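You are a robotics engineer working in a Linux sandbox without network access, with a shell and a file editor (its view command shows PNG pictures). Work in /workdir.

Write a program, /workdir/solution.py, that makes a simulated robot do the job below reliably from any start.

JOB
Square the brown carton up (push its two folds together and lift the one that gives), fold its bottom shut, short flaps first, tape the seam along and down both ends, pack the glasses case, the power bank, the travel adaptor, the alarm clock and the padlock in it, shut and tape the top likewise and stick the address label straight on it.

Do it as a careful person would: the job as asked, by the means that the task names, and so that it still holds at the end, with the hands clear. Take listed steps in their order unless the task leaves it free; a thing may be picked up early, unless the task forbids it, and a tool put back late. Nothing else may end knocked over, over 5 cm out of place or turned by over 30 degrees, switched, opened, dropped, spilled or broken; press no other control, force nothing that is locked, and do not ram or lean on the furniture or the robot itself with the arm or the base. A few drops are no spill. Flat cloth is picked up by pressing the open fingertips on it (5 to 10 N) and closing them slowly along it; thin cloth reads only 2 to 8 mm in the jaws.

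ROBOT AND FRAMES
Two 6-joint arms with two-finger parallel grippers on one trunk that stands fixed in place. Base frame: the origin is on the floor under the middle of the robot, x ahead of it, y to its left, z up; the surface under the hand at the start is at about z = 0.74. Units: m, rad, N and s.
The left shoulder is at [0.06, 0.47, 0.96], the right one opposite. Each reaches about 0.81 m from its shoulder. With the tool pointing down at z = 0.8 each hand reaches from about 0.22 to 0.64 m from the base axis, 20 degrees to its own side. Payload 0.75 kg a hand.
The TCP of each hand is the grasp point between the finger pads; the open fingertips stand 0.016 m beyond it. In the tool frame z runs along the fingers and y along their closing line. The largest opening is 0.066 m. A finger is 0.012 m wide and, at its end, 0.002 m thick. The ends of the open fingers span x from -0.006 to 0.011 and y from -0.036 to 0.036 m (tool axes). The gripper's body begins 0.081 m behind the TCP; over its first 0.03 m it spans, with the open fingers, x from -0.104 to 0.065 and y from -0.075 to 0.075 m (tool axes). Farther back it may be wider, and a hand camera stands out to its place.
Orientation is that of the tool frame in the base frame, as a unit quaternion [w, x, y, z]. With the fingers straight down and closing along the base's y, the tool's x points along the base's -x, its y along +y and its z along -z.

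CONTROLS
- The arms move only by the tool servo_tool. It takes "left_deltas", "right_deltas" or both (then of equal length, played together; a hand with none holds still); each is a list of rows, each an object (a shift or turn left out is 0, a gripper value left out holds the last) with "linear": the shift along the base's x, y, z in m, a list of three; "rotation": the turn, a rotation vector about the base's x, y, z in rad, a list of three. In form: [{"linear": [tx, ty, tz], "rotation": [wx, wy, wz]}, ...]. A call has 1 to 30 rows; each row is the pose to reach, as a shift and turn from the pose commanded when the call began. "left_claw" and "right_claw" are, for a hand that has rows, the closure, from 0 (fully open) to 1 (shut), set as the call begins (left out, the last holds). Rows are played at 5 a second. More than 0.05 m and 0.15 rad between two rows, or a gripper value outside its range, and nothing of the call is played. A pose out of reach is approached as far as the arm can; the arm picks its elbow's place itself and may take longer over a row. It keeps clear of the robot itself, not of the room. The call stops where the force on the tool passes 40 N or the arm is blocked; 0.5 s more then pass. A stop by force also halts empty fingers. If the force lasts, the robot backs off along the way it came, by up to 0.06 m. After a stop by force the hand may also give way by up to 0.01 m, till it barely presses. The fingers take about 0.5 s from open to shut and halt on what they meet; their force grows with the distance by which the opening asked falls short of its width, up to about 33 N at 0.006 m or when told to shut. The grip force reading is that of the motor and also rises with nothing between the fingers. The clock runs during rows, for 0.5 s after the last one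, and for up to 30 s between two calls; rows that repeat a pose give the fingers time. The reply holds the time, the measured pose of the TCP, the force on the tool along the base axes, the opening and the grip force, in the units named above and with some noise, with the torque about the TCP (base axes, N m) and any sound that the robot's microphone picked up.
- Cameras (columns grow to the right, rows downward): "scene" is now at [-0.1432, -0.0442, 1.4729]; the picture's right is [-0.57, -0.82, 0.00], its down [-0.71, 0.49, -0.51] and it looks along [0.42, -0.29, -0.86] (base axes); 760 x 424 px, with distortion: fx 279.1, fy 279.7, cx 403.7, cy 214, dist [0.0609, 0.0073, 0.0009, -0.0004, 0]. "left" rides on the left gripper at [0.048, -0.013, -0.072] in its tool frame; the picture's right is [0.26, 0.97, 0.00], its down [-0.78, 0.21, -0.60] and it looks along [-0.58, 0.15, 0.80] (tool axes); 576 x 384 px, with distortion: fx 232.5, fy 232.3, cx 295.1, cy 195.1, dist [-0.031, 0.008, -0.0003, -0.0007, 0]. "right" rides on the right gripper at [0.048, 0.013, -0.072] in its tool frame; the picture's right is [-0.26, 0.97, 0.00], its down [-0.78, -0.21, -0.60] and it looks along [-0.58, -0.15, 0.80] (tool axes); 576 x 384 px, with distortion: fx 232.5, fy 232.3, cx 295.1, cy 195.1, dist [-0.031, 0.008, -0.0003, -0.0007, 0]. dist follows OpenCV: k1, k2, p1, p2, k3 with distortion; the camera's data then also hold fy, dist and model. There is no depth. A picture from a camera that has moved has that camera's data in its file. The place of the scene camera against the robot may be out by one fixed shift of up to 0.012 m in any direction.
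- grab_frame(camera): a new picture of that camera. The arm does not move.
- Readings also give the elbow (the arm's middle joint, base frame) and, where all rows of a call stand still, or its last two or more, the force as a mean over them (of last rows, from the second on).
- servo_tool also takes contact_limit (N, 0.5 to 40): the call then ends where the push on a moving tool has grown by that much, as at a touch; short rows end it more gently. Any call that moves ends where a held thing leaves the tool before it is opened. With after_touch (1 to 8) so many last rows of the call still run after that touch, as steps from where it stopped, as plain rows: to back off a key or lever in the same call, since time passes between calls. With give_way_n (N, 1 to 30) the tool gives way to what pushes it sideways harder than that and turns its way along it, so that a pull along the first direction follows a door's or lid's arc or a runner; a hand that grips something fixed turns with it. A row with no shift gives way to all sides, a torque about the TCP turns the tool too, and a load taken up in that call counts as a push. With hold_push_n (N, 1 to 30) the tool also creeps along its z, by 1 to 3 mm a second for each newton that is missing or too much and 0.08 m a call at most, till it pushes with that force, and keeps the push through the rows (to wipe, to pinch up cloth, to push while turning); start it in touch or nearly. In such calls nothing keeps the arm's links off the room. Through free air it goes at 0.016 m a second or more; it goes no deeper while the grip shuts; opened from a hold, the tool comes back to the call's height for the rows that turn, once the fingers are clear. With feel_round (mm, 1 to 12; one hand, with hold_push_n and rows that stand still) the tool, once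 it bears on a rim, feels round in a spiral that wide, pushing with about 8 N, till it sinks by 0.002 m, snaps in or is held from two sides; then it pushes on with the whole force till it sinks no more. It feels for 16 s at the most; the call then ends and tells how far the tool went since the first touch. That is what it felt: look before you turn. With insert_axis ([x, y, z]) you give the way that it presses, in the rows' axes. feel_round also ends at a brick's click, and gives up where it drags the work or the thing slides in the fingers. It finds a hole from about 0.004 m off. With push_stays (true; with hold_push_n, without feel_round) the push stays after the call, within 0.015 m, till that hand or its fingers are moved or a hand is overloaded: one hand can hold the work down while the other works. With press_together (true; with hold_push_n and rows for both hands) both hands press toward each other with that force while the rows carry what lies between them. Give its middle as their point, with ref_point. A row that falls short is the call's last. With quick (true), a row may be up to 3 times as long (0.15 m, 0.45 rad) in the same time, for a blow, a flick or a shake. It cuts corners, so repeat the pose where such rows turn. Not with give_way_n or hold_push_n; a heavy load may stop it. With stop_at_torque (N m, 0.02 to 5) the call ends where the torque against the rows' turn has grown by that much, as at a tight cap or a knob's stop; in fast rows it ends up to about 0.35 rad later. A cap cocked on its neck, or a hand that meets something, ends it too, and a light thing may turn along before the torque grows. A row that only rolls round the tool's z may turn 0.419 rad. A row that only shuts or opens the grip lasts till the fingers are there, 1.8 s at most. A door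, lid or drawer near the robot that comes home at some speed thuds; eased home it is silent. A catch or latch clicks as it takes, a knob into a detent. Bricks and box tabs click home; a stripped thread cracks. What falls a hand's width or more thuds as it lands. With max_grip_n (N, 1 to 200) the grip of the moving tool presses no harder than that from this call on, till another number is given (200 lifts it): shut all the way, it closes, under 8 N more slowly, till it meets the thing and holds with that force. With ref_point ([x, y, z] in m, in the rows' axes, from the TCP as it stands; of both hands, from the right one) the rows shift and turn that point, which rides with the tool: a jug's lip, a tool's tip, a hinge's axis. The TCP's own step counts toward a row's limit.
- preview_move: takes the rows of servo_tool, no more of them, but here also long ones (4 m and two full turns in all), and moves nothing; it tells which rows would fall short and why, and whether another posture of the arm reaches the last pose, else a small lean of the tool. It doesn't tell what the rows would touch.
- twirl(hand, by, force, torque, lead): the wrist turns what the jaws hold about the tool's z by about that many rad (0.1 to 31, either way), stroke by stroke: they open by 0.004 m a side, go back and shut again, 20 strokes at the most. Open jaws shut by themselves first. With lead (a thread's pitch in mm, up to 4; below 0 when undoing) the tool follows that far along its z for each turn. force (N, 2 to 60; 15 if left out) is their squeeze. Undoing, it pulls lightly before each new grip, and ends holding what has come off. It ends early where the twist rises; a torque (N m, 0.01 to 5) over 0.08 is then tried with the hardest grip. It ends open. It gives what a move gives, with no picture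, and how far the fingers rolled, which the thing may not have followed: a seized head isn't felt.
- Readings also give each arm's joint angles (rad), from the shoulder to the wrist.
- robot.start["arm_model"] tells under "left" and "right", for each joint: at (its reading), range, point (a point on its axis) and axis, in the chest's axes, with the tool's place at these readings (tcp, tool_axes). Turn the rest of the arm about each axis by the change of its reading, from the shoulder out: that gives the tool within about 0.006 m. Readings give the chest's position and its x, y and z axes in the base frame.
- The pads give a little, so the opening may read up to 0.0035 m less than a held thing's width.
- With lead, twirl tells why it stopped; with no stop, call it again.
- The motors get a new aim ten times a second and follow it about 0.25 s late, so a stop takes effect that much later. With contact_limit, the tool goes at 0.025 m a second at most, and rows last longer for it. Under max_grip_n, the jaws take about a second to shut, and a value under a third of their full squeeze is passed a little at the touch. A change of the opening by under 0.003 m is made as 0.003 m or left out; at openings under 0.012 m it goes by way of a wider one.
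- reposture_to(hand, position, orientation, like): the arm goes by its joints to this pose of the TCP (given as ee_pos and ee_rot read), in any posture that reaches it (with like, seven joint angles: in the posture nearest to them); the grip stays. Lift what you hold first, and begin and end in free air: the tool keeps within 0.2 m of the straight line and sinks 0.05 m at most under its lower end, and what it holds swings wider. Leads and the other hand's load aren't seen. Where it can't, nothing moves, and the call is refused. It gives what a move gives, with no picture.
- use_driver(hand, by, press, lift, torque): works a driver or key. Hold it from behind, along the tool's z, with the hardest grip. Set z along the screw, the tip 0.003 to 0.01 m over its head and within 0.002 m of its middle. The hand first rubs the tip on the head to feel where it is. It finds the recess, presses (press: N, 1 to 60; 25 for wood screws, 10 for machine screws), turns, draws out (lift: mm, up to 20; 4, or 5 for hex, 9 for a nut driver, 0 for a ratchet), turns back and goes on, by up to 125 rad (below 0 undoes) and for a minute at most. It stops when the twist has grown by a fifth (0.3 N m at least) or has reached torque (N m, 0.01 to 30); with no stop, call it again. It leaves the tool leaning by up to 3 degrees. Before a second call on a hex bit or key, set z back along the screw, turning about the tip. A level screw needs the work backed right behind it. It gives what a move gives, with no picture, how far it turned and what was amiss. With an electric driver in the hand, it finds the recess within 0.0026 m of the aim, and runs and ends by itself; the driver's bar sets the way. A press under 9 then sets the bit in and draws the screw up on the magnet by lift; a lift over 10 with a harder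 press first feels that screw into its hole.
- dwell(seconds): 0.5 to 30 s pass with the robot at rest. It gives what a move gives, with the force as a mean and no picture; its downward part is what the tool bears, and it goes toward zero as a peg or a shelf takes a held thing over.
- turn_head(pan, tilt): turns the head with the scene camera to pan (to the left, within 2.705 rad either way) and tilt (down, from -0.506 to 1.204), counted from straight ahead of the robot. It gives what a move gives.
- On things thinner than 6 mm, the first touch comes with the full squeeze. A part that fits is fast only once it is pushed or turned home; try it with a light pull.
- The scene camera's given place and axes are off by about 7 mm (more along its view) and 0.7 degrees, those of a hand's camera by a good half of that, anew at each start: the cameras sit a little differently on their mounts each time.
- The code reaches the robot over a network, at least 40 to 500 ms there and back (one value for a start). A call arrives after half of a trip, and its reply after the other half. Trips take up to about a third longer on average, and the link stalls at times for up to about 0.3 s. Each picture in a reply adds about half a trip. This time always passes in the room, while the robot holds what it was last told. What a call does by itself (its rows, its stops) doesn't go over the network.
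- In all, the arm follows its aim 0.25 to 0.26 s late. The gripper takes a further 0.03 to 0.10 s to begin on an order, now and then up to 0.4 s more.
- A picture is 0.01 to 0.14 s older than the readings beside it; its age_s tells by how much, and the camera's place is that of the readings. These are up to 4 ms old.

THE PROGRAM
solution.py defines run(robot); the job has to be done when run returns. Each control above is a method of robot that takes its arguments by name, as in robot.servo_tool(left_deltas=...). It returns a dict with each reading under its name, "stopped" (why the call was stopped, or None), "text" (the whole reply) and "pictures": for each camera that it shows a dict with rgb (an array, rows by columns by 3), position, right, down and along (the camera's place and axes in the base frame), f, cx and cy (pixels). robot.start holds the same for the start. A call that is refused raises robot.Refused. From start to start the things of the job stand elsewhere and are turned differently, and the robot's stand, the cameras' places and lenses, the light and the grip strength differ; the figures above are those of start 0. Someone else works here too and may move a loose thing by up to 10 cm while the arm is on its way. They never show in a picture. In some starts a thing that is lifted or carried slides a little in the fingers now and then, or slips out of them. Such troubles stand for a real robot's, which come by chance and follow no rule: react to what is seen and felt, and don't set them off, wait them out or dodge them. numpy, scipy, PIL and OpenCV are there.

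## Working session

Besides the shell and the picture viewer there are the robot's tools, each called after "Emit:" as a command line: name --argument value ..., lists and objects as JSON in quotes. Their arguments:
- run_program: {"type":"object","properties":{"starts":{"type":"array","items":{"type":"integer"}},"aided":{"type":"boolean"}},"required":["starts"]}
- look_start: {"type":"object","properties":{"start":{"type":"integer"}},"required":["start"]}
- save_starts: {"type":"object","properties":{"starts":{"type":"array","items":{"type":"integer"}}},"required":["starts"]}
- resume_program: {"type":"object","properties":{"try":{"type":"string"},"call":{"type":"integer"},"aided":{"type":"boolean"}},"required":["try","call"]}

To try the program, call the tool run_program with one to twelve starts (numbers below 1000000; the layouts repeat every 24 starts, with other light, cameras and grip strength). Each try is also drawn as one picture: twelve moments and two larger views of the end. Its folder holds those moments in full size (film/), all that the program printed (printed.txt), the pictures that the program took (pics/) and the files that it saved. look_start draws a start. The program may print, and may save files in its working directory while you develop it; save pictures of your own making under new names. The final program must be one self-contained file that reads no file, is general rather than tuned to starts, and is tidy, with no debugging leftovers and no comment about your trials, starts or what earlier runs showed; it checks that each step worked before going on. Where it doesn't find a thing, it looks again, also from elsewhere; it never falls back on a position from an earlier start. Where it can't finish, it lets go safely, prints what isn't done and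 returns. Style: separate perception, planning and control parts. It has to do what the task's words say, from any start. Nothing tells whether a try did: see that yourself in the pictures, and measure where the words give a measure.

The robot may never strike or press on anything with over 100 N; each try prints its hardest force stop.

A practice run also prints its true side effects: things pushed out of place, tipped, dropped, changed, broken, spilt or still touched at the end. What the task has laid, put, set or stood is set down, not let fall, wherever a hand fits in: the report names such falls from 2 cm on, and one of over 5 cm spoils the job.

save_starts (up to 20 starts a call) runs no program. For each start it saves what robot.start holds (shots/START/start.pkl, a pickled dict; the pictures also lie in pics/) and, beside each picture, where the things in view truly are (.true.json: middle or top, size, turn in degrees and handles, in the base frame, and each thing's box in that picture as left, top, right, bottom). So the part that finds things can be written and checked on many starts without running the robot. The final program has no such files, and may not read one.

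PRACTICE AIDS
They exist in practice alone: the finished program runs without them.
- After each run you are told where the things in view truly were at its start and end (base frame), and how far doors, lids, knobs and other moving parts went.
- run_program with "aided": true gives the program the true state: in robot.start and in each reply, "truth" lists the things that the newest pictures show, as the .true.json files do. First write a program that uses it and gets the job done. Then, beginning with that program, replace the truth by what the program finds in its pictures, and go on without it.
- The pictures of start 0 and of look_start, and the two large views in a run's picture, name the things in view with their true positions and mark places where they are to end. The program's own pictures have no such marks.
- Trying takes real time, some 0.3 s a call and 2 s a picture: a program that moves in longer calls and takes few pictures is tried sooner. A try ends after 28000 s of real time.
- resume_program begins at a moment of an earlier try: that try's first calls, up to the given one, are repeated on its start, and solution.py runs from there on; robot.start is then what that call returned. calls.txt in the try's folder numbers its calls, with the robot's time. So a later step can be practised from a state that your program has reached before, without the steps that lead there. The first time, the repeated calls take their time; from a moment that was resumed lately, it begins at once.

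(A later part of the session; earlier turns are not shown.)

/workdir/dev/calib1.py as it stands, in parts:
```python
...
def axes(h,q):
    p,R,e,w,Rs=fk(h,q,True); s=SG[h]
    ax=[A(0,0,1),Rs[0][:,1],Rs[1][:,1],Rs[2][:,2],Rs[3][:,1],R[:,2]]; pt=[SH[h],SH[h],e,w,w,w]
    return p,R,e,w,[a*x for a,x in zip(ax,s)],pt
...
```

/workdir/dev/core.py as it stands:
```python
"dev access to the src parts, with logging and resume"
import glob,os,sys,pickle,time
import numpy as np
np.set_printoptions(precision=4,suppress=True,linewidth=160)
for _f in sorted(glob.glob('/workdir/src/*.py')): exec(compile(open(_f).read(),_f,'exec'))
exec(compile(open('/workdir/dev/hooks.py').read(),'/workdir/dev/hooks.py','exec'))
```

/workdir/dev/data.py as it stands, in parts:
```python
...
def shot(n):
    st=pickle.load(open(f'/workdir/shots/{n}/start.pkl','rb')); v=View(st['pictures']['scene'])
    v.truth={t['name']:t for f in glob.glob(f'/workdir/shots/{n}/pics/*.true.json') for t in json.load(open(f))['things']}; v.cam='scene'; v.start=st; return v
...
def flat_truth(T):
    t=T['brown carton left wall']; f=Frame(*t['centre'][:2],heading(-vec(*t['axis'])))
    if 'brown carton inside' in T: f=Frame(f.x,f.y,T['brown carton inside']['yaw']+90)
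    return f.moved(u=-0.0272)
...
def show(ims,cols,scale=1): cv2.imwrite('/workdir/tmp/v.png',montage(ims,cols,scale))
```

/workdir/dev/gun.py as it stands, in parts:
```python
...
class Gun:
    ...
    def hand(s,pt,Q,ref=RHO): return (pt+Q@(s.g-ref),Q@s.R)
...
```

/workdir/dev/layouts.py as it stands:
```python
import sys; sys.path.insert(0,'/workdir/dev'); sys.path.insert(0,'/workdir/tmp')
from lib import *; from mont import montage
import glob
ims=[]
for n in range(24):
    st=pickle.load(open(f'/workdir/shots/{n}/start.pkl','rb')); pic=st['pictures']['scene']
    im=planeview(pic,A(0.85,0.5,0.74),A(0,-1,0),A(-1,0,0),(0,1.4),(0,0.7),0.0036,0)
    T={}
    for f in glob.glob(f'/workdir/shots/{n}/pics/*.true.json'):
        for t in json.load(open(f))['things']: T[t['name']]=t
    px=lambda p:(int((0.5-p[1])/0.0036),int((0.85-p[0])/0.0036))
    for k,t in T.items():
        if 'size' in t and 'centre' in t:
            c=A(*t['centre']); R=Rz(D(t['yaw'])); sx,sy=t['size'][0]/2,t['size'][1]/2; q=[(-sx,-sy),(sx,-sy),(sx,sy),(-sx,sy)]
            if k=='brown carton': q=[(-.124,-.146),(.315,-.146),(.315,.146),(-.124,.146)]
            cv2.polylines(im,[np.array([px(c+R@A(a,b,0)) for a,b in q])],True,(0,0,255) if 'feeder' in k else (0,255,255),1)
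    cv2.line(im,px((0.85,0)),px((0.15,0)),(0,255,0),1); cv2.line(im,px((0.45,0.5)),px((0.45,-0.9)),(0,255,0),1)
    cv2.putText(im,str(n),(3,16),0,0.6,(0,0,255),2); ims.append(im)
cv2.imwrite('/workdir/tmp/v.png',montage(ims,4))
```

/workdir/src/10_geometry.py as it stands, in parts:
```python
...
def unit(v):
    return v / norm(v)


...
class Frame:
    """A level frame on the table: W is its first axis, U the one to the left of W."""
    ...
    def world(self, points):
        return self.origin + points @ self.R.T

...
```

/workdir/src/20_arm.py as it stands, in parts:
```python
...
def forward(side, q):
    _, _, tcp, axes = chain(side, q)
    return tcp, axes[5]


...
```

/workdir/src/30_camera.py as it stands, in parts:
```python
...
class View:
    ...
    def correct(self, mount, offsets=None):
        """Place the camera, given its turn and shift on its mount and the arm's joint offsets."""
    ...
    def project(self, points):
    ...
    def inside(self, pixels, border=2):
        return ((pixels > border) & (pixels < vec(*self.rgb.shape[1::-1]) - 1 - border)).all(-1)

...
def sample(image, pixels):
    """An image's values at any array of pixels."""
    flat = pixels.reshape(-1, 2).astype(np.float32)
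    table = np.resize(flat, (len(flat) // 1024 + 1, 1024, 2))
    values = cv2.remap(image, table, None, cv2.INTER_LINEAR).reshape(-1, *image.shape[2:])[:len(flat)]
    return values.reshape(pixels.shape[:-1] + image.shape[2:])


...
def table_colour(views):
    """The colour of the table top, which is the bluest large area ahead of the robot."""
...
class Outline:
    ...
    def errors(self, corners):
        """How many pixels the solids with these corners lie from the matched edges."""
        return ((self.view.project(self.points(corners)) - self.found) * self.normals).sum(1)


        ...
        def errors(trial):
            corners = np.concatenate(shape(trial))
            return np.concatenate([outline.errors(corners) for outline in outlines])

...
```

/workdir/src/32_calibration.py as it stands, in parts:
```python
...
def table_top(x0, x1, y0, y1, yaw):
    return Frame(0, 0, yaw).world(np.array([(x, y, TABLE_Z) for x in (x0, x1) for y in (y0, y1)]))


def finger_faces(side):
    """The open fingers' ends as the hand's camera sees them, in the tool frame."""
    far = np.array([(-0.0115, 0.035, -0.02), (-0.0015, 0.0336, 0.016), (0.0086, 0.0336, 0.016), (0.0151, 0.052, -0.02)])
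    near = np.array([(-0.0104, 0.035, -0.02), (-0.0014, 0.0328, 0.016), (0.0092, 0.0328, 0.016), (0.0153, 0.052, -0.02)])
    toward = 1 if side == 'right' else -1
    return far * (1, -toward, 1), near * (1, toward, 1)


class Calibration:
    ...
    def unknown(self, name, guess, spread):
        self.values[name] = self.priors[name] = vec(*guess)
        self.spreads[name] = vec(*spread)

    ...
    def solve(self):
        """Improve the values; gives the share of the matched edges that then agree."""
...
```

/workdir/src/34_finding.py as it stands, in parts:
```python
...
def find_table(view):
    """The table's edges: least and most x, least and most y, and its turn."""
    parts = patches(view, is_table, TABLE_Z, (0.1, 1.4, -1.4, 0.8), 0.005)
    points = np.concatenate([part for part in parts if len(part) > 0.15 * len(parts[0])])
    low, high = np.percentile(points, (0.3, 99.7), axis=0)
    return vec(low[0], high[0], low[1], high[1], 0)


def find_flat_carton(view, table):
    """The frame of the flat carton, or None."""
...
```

View /workdir/tmp/v.png

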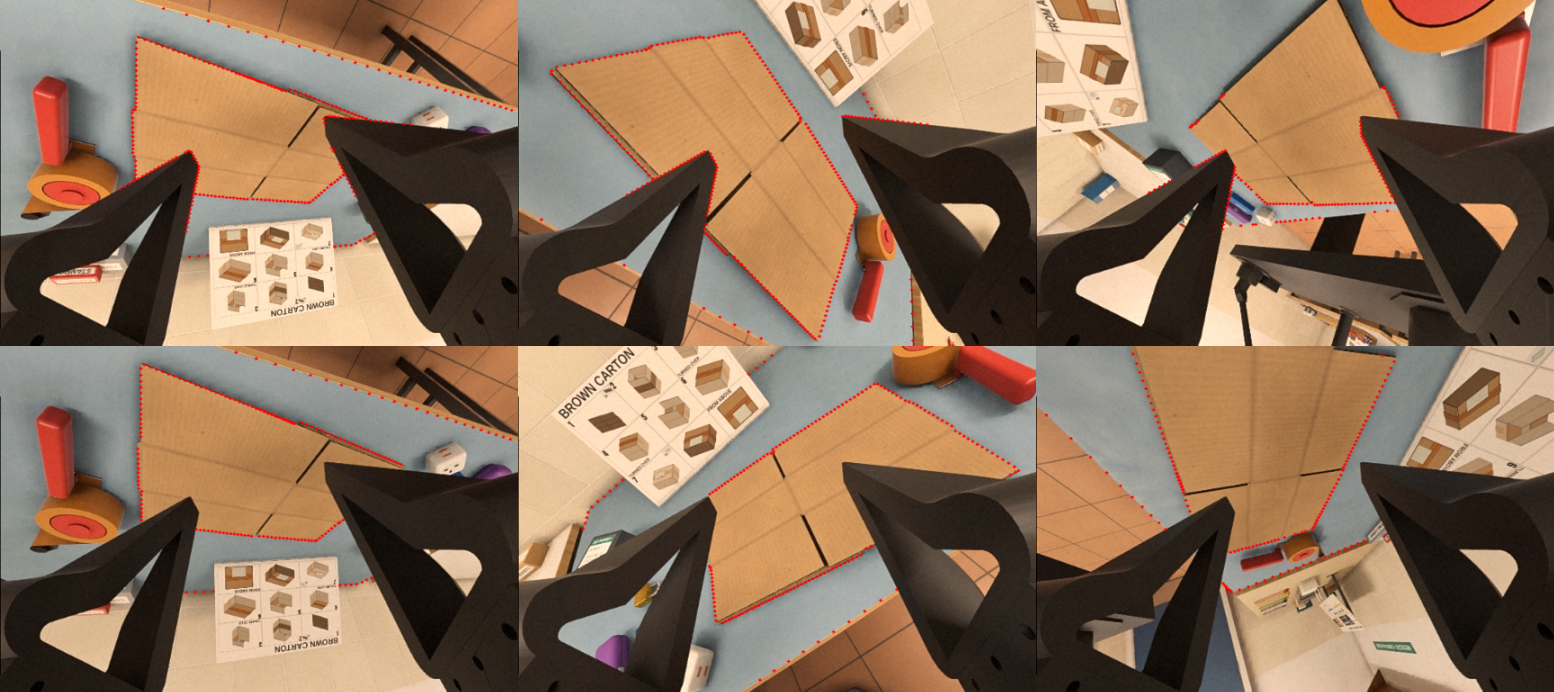

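```bash
cd /workdir; cat > tmp/t.py <<'E'
import sys; sys.path.insert(0,'/workdir/dev')
from data import *
import core
class C2(Calibration):
    def sights(self, vector):
        self.values = dict(zip(self.values, np.split(vector, np.cumsum([len(v) for v in self.values.values()]))))
        top, sights = [table_top(*self.values['table'])], []
        for side, (scene, views) in self.sessions.items():
            panels = Frame(*self.values['right', 'carton']).world(self.panels)
            scene.correct(self.values['scene'])
            for view in views:
                view.correct(self.values[side, 'mount'], self.values[side, 'offsets'])
                b=self.values[side,'base']; view.position=view.position+b[:3]; view.hand=view.hand[0]+b[:3],view.hand[1]
                view.focal=view.f0*(1+b[3]); view.centre=view.c0+b[4:6]
            for view in [scene] + views:
                sights += [(view, panels, is_board), (view, top, is_table)]
            for view in views[:3]:
                p, R = view.hand
                sights += [(view, [p + face @ R.T], is_dark) for face in finger_faces(side)]
        return sights
for n in map(int,sys.argv[1:]):
    V=views(f'090_start{n}/my/*'); v=V[0]; f=flat_truth(shot(n).truth); v.table_colour=table_colour([v]); table=find_table(v); g=find_flat_carton(v,table)
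    print(n,[ (np.array([x.arms[k].read_position-forward(k,x.arms[k].reading)[0] for x in V if x.cam==k]).mean(0)*1e3).round(1) for k in SIDES])
    for sb,sf in ((1e-5,1e-5),(0.005,1e-5),(1e-5,1)):
      C=C2(table)
      for k in ('right','left'):
        H=[x for x in V if x.cam==k][1:]; tc=table_colour(H)
        for x in H:
            x.table_colour=tc
            if not hasattr(x,'f0'): x.f0,x.c0=x.focal,x.centre
        C.add(k,v,H,g); C.unknown((k,'base'),np.zeros(6),[sb]*3+[0.01*sf,2*sf,2*sf])
      C.solve(); X_=C.values; S=C.sights(np.concatenate(list(C.values.values())))
      e=np.concatenate([o.errors(np.concatenate(s[1])) for o,s in zip(C.outlines,S)]); c2=Frame(*X_['right','carton'])
      print(' ',len(e),np.percentile(np.abs(e),(50,80)).round(3),(X_['scene'][3:]*1e3).round(0),((c2.origin-f.origin)*1e3).round(1)[:2],round(c2.yaw-f.yaw,2))
      for k in C.sessions: print('      ',k[0],deg(X_[k,'offsets']).round(1),(X_[k,'mount'][3:]*1e3).round(1),(X_[k,'base']*[1e3,1e3,1e3,100,1,1]).round(1))
E
python3 tmp/t.py 9 8 10
```

```text
9 [array([ 0.1, -0. ,  0.1]), array([-0.1,  0.1, -0.1])]
  3212 [0.315 0.792] [-22.  12.   0.] [-5.9 -4.7] -0.05
       r [ 1.4 -0.   0.3 -5.1  1.5 -0.5] [ 1.2  2.7 -4.4] [ 0.  0. -0. -0. -0.  0.]
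       l [ 0.3  0.4 -0.2 -0.   0.8 -0.8] [ 0.3  2.7 -1.6] [-0. -0.  0.  0.  0.  0.]
  3251 [0.288 0.645] [-15.   5.   3.] [ 0.3 -6.7] 0.13
       r [ 0.8 -0.4  0.3 -5.1  1.4 -1.5] [ 1.   3.3 -4.6] [ 4.9  3.6 -2.3 -0.  -0.   0. ]
       l [-0.2  1.  -0.5  0.   0.8 -0.8] [ 0.2  2.7 -2.4] [ 0.1 -6.4  6.7 -0.   0.   0. ]
  3220 [0.311 0.748] [-22.  10.   2.] [-6.4 -5. ] -0.0
       r [ 1.4  0.   0.3 -5.1  1.4 -0.4] [ 0.7  2.1 -3.3] [ 0.   0.  -0.  -0.6 -0.7  0.7]
       l [ 0.3  0.4 -0.2 -0.   0.8 -0.7] [ 0.2  3.  -1.8] [-0.  -0.   0.   0.   1.   2.1]
8 [array([-0.1, -0. , -0.1]), array([-0.1, -0.1, -0.2])]
  3047 [0.212 0.572] [9. 2. 2.] [6.4 2.2] 0.13
       r [ 0.5  0.1 -0.4 -0.2 -1.2 -0.5] [-1.4  2.7 -2.6] [-0.  0. -0.  0. -0. -0.]
       l [-0.7 -0.2  0.4  0.7 -0.1 -0.2] [ 1.2 -5.5 -2.3] [ 0. -0.  0. -0.  0. -0.]
  3057 [0.216 0.548] [ 5. -1.  3.] [4.8 1.3] 0.01
       r [ 0.2 -0.5 -0.  -0.2 -1.2 -0.5] [-1.4  2.8 -2.8] [-2.1  1.3 -3.4  0.  -0.   0. ]
       l [-0.5 -0.1  0.4  0.7 -0.1 -0.1] [ 1.4 -5.6 -3. ] [ 0.7 -0.8  0.8 -0.   0.  -0. ]
  3048 [0.205 0.488] [10.  3.  2.] [6.9 2.5] 0.15
       r [ 0.5 -0.1 -0.3 -0.2 -1.3 -0.5] [-1.1  2.8 -3.2] [-0.   0.  -0.   0.6 -1.   0.5]
       l [-0.7 -0.1  0.4  0.7 -0.1 -0.2] [ 1.1 -5.5 -2. ] [ 0.  -0.   0.  -0.2  0.4 -0.6]
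10 [array([-0.1,  0. , -0.1]), array([-0.1,  0. , -0.2])]
  3283 [0.292 0.723] [-6. 10. -4.] [0.7 1.3] 0.17
       r [-1.7 -0.7  0.9  5.3 -1.4  1.8] [-0.4 -0.1 -9. ] [-0. -0.  0. -0. -0. -0.]
       l [-1.3 -0.2 -0.1  2.6  1.6  0.5] [ 4.  -1.   0.4] [ 0.  0.  0.  0.  0. -0.]
  3351 [0.281 0.672] [-6.  8. -4.] [ 0.6 -2.4] -0.07
       r [-1.7 -0.4  0.7  5.3 -1.4  1.9] [-0.5 -0.2 -8.8] [-1.2 -3.1  1.2 -0.  -0.  -0. ]
       l [-0.8  0.6 -0.7  2.6  1.6  0.7] [ 4.1 -0.7  0.5] [ 4.8  0.9  5.8  0.   0.  -0. ]
  3322 [0.256 0.615] [-7. 13. -3.] [-0.7  3.9] 0.2
       r [-1.3 -0.5  0.9  5.3 -1.4  2.2] [-0.8 -0.6 -7.2] [-0.  -0.   0.  -0.7 -2.6 -2.1]
       l [-1.3 -0.4  0.3  2.6  1.6  0.7] [ 4.1 -0.7  0.4] [ 0.   0.   0.  -0.4  1.2 -2. ]
```

```bash
cd /workdir; ls runs/028*/ ; for r in 026 028 031; do echo == $r; cat runs/${r}_*/solution.py | grep -v '^import\|^from' | cut -c1-260; done
```

```text
calls.txt
film
film.png
log.txt
my
pics
printed.txt
solution.py
st
== 026
def run(robot):
    b=begin(robot,(25,54)); HL,HR=b.h['left'],b.h['right']
    c=A(0.497,-0.125,0.7435); U=A(0,1,0); W=A(1,0,0); eR=A(-0.006,0,0.016)
    pl=c+U*0.1295-W*0.02+A(0,0,-0.0015)
    def R_(a):
        p=c-U*0.1215+0.1965*(-np.cos(D(a))*U+np.sin(D(a))*Z)-0.0065*Z
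        return at(p,tool(90,85+35*np.clip((a-20)/50,0,1)),eR)
    a0=45
    for a,F,V in ((60,6,4),(75,6,7)):
        HL.F=A(0,-F/2,-1); HR.F=A(0,F,-V); aa=np.linspace(a0,a,4)[1:]; a0=a
        b.move(left=at(pl,tool(-68,50,-90)),right=[R_(x) for x in aa],v=0.05); b.see()
    HL.F=A(0,0,0); b.move(left=(HL.dp+A(0,0.02,0.02),None),v=0.05); b.see()
    b.move(left=(HL.dp+A(-0.05,0.15,0.15),None),v=0.15); b.see()
    for a,F,V in ((90,3,7),(105,1,6),(120,0,5),(140,0,4)):
        HR.F=A(0,F,-V); aa=np.linspace(a0,a,4)[1:]; a0=a
        b.move(right=[R_(x) for x in aa],v=0.05); b.see()
== 028
def run(robot):
    b=begin(robot,(26,58)); HL,HR=b.h['left'],b.h['right']
    c=A(0.497,-0.126,0.7435); U=A(0,1,0); W=A(1,0,0); eR=A(-0.006,0,0.016)
    def R_(a):
        p=c-U*0.1215+0.1965*(-np.cos(D(a))*U+np.sin(D(a))*Z)-0.0065*Z-U*0.12*np.tan(D(max(a-88,0)))
        return at(p,tool(90,np.interp(a,(20,70,90,130),(85,120,112,95))),eR)
    a0=75
    for a,F,V in ((90,4,4),(105,5,6),(120,3,7),(135,1,7),(110,2,4),(90,2,2),(60,1,0),(40,0,0),(25,0,0)):
        HL.F=A(0,-F,-1); HR.F=A(0,F,-V); aa=np.linspace(a0,a,4)[1:]; a0=a
        b.move(left=(HL.dp,None),right=[R_(x) for x in aa],v=0.05); b.see()
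    HL.F=HR.F=A(0,0,0)
    b.move(left=(HL.dp+A(0,0.01,0.1),None),right=(HR.dp+A(0,-0.03,0.05),None),v=0.06); b.see()
== 031
def run(robot):
    b=begin(robot,(28,64)); HL,HR=b.h['left'],b.h['right']
    U=A(0,1,0); eR=A(-0.0015,0,0.016)
    def R_(a,y): return at(A(0.497,y,0.7435+0.188*np.sin(D(a))-0.0035*np.cos(D(a))),tool(90,np.interp(a,(120,150),(100,70))),eR)
    HL.F=A(0,-3,0); HR.F=A(0,3,-5)
    b.move(left=(HL.dp,None),right=R_(133,-0.2),v=0.03); b.see()
    HL.F=A(0,0,0); HR.F=A(0,0,-6)
    b.move(left=(HL.dp+A(-0.01,0.04,0.01),None),right=R_(140,-0.2),v=0.03); b.see()
    b.move(left=(HL.dp+A(-0.05,0.15,0.15),None),v=0.15); b.see()
    for a in (155,168,176): b.move(right=R_(a,-0.2),v=0.04); b.see()
    b.wait(5); HR.F=A(0,0,-2)
    for a,y in ((160,-0.2),(140,-0.2),(120,-0.21),(100,-0.24)): b.move(right=R_(a,y),v=0.04); b.see()
    HR.F=A(0,0,0); b.move(right=(HR.dp+A(0,-0.05,0.0),None),v=0.04); b.see();  b.move(right=(HR.dp+A(0,-0.1,0.0),None),v=0.04); b.see()
```

```bash
cd /workdir; for r in 025 089; do echo == $r; cat runs/${r}_*/solution.py | grep -v '^import\|^from' | cut -c1-240 | tail -32; done; python3 dev/layouts.py
```

```text
== 025
def run(robot):
    b=begin(robot,(24,33)); HL,HR=b.h['left'],b.h['right']
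    q=A(0.59,0.33,0.764)
    r=b.move(left=[(A(0.5,0.1,0.87),None),(A(0.5,0.3,0.87),None),(q+Z*0.07,None),(q,None)],v=0.12)
    if r['stopped']: return
    b.grip('left',0,3); b.move(left=(q+Z*0.09,None))
    c=A(0.497,-0.145,0.7435); U=A(0,1,0); W=A(1,0,0)
    RL=tool(-68,53,-90); RR=tool(90,85); eR=A(-0.006,0,0.016)
    b.grip('left',1)
    pr=c-U*0.318; RV=tool(90,90)
    b.jump('right',*at(pr+A(0,-0.008,0.08),RV,eR)); b.move(right=at(pr-U*0.008+Z*0.002,RV,eR),v=0.06)
    c=c+U*0.025; pl=c+U*0.1245-W*0.02+A(0,0,-0.0015); pr=c-U*0.318
    b.move(right=at(pr-U*0.003,RR,eR),v=0.04); b.see()
    b.jump('left',*at(pl+A(0,0.01,0.08),RL)); 
    b.move(left=at(pl+U*0.008,RL),v=0.06); b.see()
    HL.F=A(0,-18,-1); HR.F=A(0,18,0); b.rows({'left':[at(pl,RL)]*9,'right':[at(pr,RR,eR)]*9}); b.see()
    def R_(a):
        p=c-U*0.1215+0.1965*(-np.cos(D(a))*U+np.sin(D(a))*Z)-0.0065*Z
        return at(p,tool(90,85+15*np.clip((a-20)/40,0,1)),eR)
    def L_(a):
        f=np.clip((a-45)/45,0,1); return at(pl,tool(-68,53-10*f,-90))
    a0=2
    for a,F,V in ((8,18,0),(14,15,1),(25,10,1.5),(45,6,2),(70,4,3),(85,3,4)):
        HL.F=A(0,-F,-1); HR.F=A(0,F,-V); aa=np.linspace(a0,a,4)[1:]; a0=a
        b.move(left=[L_(x) for x in aa],right=[R_(x) for x in aa],v=0.05); b.see()
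        if b.truth['brown carton left wall']['now']<4: return
== 089
    f=fr(name); opts=[]
    for y in (0,180)+((90,-90) if 'adaptor' in name else ()):
        for pitch in (90,75,60,45,105,120):
            g=G(f,y,pitch); s,path=best_postures(k,[shifted(g,Z*0.06),g],r.arms[k].posture)
            if s>0.03: opts.append((abs(pitch-90)*20+(abs(path[0][5]) if prefer is None else abs(wrap(f.yaw+y-prefer))),y,pitch))
    _,y,pitch=min(opts); g=G(f,y,pitch); print(name,k,y,pitch)
    r.travel(k,shifted(g,Z*0.06),then=[g],claw=0); r.move(speed=0.05,**{k:g}); r.grip(k,1,6,max_grip_n=200); r.blocks.pop(name,None)
    l,w,h,_=ITEM[name]; r.arms[k].held=np.array([np.r_[g[1].T@(f.at(a,0,0.74+h/2)-g[0]),0.025] for a in (-l/2+0.02,0,l/2-0.02)])
    r.move(speed=0.08,**{k:shifted(g,Z*0.06)}); return f,y,pitch
def upright():
    l,r=Dev.truth['brown carton left wall'],Dev.truth['brown carton right wall']; a,b=vec(*l['centre']),vec(*r['centre']); return Frame(*((a+b)/2)[:2],heading(a-b)-90)
def stow(r,name,lane,u,side,tilt):
    see(r,'scene',name); box=upright(); print(box); r.blocks['carton']=Block(box,(-.102,.102),(-.13,.13),(0,0.94)); fl=0.7475
    R=turn(-box.U,15*lane)@turn(box.W,tilt*side)@box.tool(-90*side,90)
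    z=0.0275+ITEM[name][0]/4*sin(tilt); ent=box.at(lane*0.024,side*(0.02+0.09*sin(tilt)),fl); p=box.at(lane*0.046,u,fl+z)-R[:,0]*0.0037
    r.travel('right',(ent+Z*0.245,R),then=[(p,R)])
    r.move(right=(ent+Z*0.075,R)); r.move(right=[(p+Z*0.04,R),(p,R)],speed=0.06); see(r,'right',name); r.grip('right',0,5); r.right.held=np.zeros((0,4))
    r.move(right=[(p-R[:,2]*0.035,R),(ent+Z*0.08,R)],speed=0.08); r.move(right=(ent+Z*0.225,R)); see(r,'right',name)
def run(robot):
    r=begin(robot,(83,318)); L,R=r.left,r.right
    r.blocks['carton']=Block(upright(),(-.102,.102),(-.13,.13),(0,0.94)); r.blocks['feeder']=Block(Frame(0.63,0.168,0),(-.065,.08),(-.06,.06),(0,0.817))
    r.blocks['card']=Block(Frame(0.75,-0.3,0),(-.03,.1),(-.2,.2),(0,1.0)); r.blocks['gun']=Block(Frame(0.524,-0.472,8),(-.15,.155),(-.06,.065),(0,0.8))
    for n in ITEM: r.blocks[n]=blk(n,fr(n))
    r.travel('right',HOME['right'])
    for name,lane,u,side,tilt in (('power bank',1,-0.07,-1,8),('travel adaptor',1,0.008,1,0),('padlock',1,0.072,1,10),('glasses case',-1,-0.042,-1,0),('alarm clock',-1,0.07,1,10)):
        f,y,pitch=pick(r,'left',name); spot=Frame(0.335,0.025,0)
        spot=max((Frame(0.335,0.025,a) for a in (0,180)),key=lambda s:min(0.2,best_postures('left',[G(s,y,pitch)])[0])-0.001*abs(wrap(s.yaw-f.yaw)))
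        g=G(spot,y,pitch); r.travel('left',shifted(g,Z*0.04),then=[g]); r.move(left=g,speed=0.05); r.grip('left',0); L.held=np.zeros((0,4)); r.move(left=shifted(g,Z*0.06)); r.blocks[name]=blk(name,spot)
        r.travel('left',HOME['left']); 
        c=spot.moved(w=0.013) if name=='padlock' else spot; Dev.truth[name].update(centre=[c.x,c.y,0],yaw=spot.yaw-ITEM[name][3]); see(r,'scene',name)
        pick(r,'right',name,prefer=0 if side>0 else 180); stow(r,name,lane,u,side,tilt)
    r.travel('right',HOME['right']); see(r,'scene',*ITEM)
```

View /workdir/tmp/v.png

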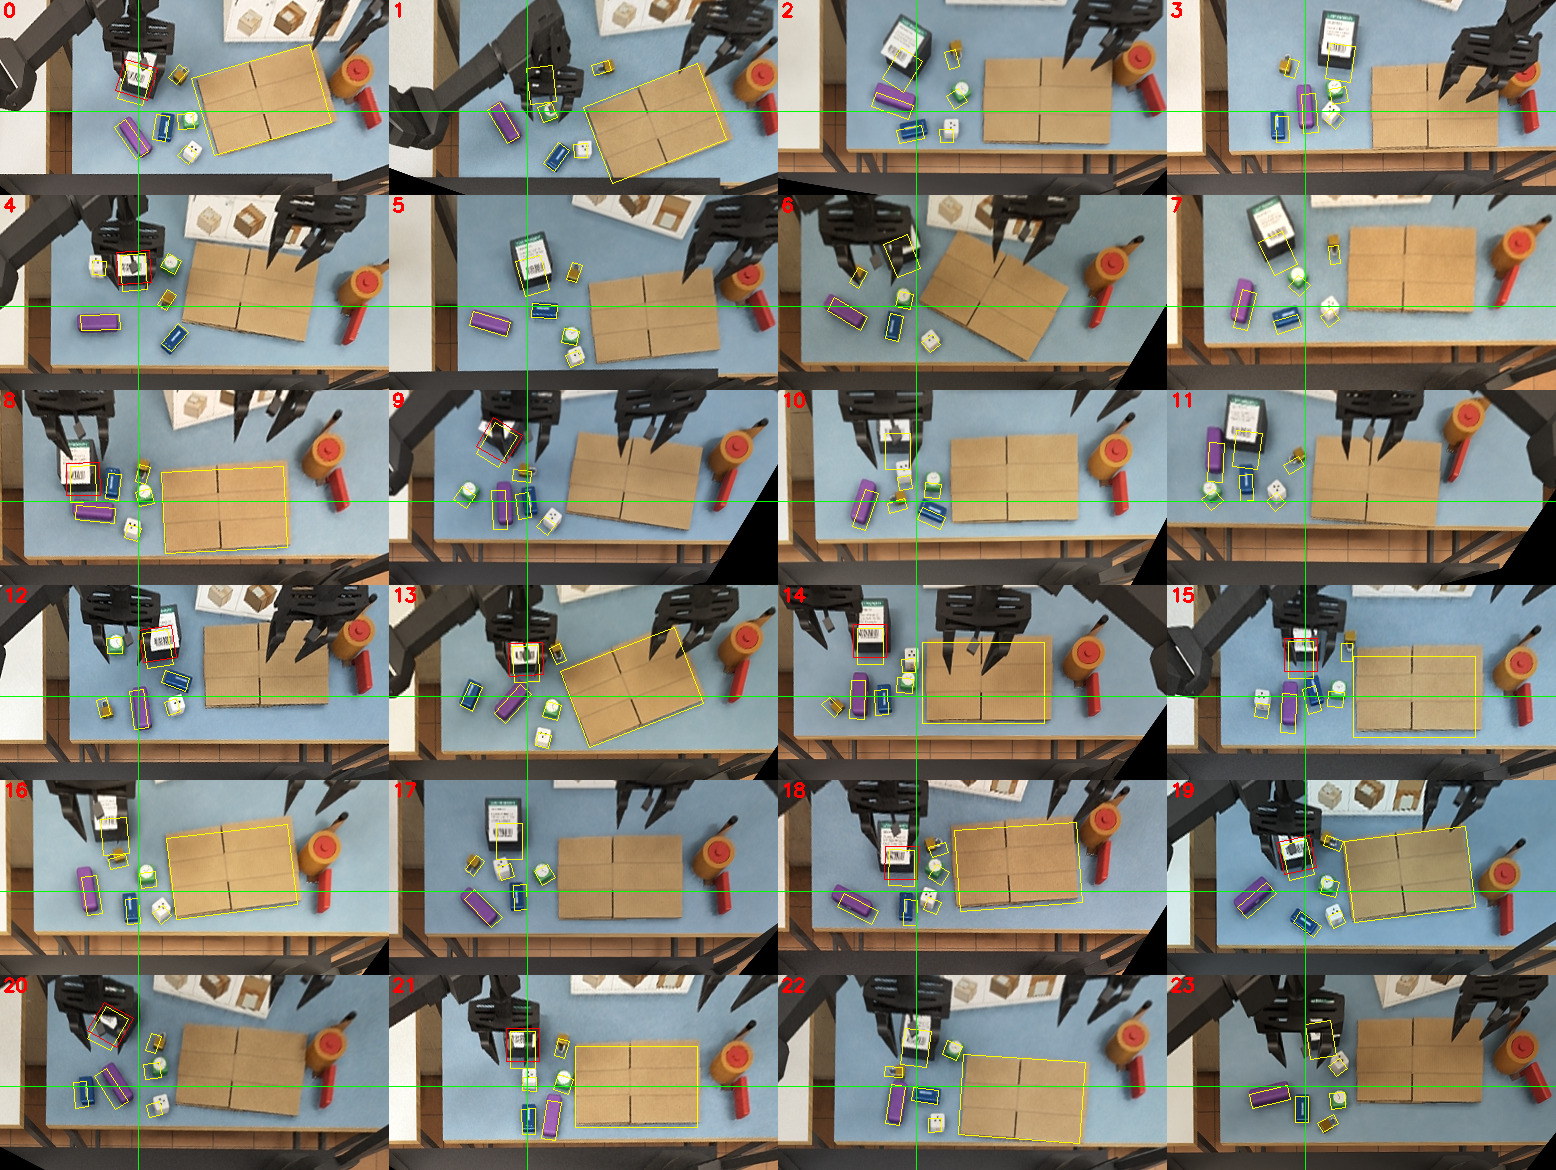

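```bash
cd /workdir; cat > tmp/t.py <<'E'
import sys; sys.path.insert(0,'/workdir/dev')
from data import *
V=[(v,shot(n).truth) for n in (6,8,9,10,11) for v in views(f'090_start{n}/my/*') if v.cam!='scene']
ims=[]
names=['glasses case','power bank','travel adaptor','alarm clock','padlock','label','gun']
for nm in names:
    L=[]
    for v,T in V:
        T={**T,**v.truth}
        t=[t for k,t in T.items() if nm in k and 'centre' in t and 'feeder' not in k]
        if not t: continue
        c=vec(*t[0]['centre']); px=v.project(c); d=(c-v.position)@v.axes[:,2]; v.table_colour=vec(130,150,170)
        ring=px+np.array([(a,b) for a in(-25,0,25) for b in (-25,0,25)])
        if d>0.1 and v.inside(px,45) and (sample(v.rgb,ring).max(1)>60).sum()>=8: L.append((d+0.5*(1+unit(c-v.position)[2]),d,v,c))
    L.sort(key=lambda x:x[0])
    for _,d,v,c in L[:2]:
        s=int((0.36 if nm=='gun' else 0.2 if nm in('label','glasses case') else 0.12)*232/d)
        ims.append(cv2.resize(cv2.getRectSubPix(v.rgb[:,:,::-1].astype(np.uint8),(s,s),tuple(map(float,v.project(c)))),(220,220),interpolation=cv2.INTER_CUBIC))
    print(nm,{k:x for k,x in t[0].items() if k in('size','name','foot_top_z')} if t else None)
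show(ims,7)
E
python3 tmp/t.py
```

```text
glasses case {'name': 'glasses case', 'size': [0.14, 0.052, 0.034], 'foot_top_z': [0.74, 0.774]}
power bank {'name': 'power bank', 'size': [0.092, 0.048, 0.022], 'foot_top_z': [0.74, 0.762]}
travel adaptor {'name': 'travel adaptor', 'size': [0.048, 0.048, 0.038], 'foot_top_z': [0.74, 0.778]}
alarm clock {'name': 'alarm clock', 'size': [0.056, 0.054, 0.025], 'foot_top_z': [0.74, 0.765]}
padlock {'name': 'padlock', 'size': [0.038, 0.064, 0.018], 'foot_top_z': [0.74, 0.758]}
label {'name': 'address label', 'size': [0.092, 0.13, 0.0], 'foot_top_z': [0.815, 0.816]}
gun None
```

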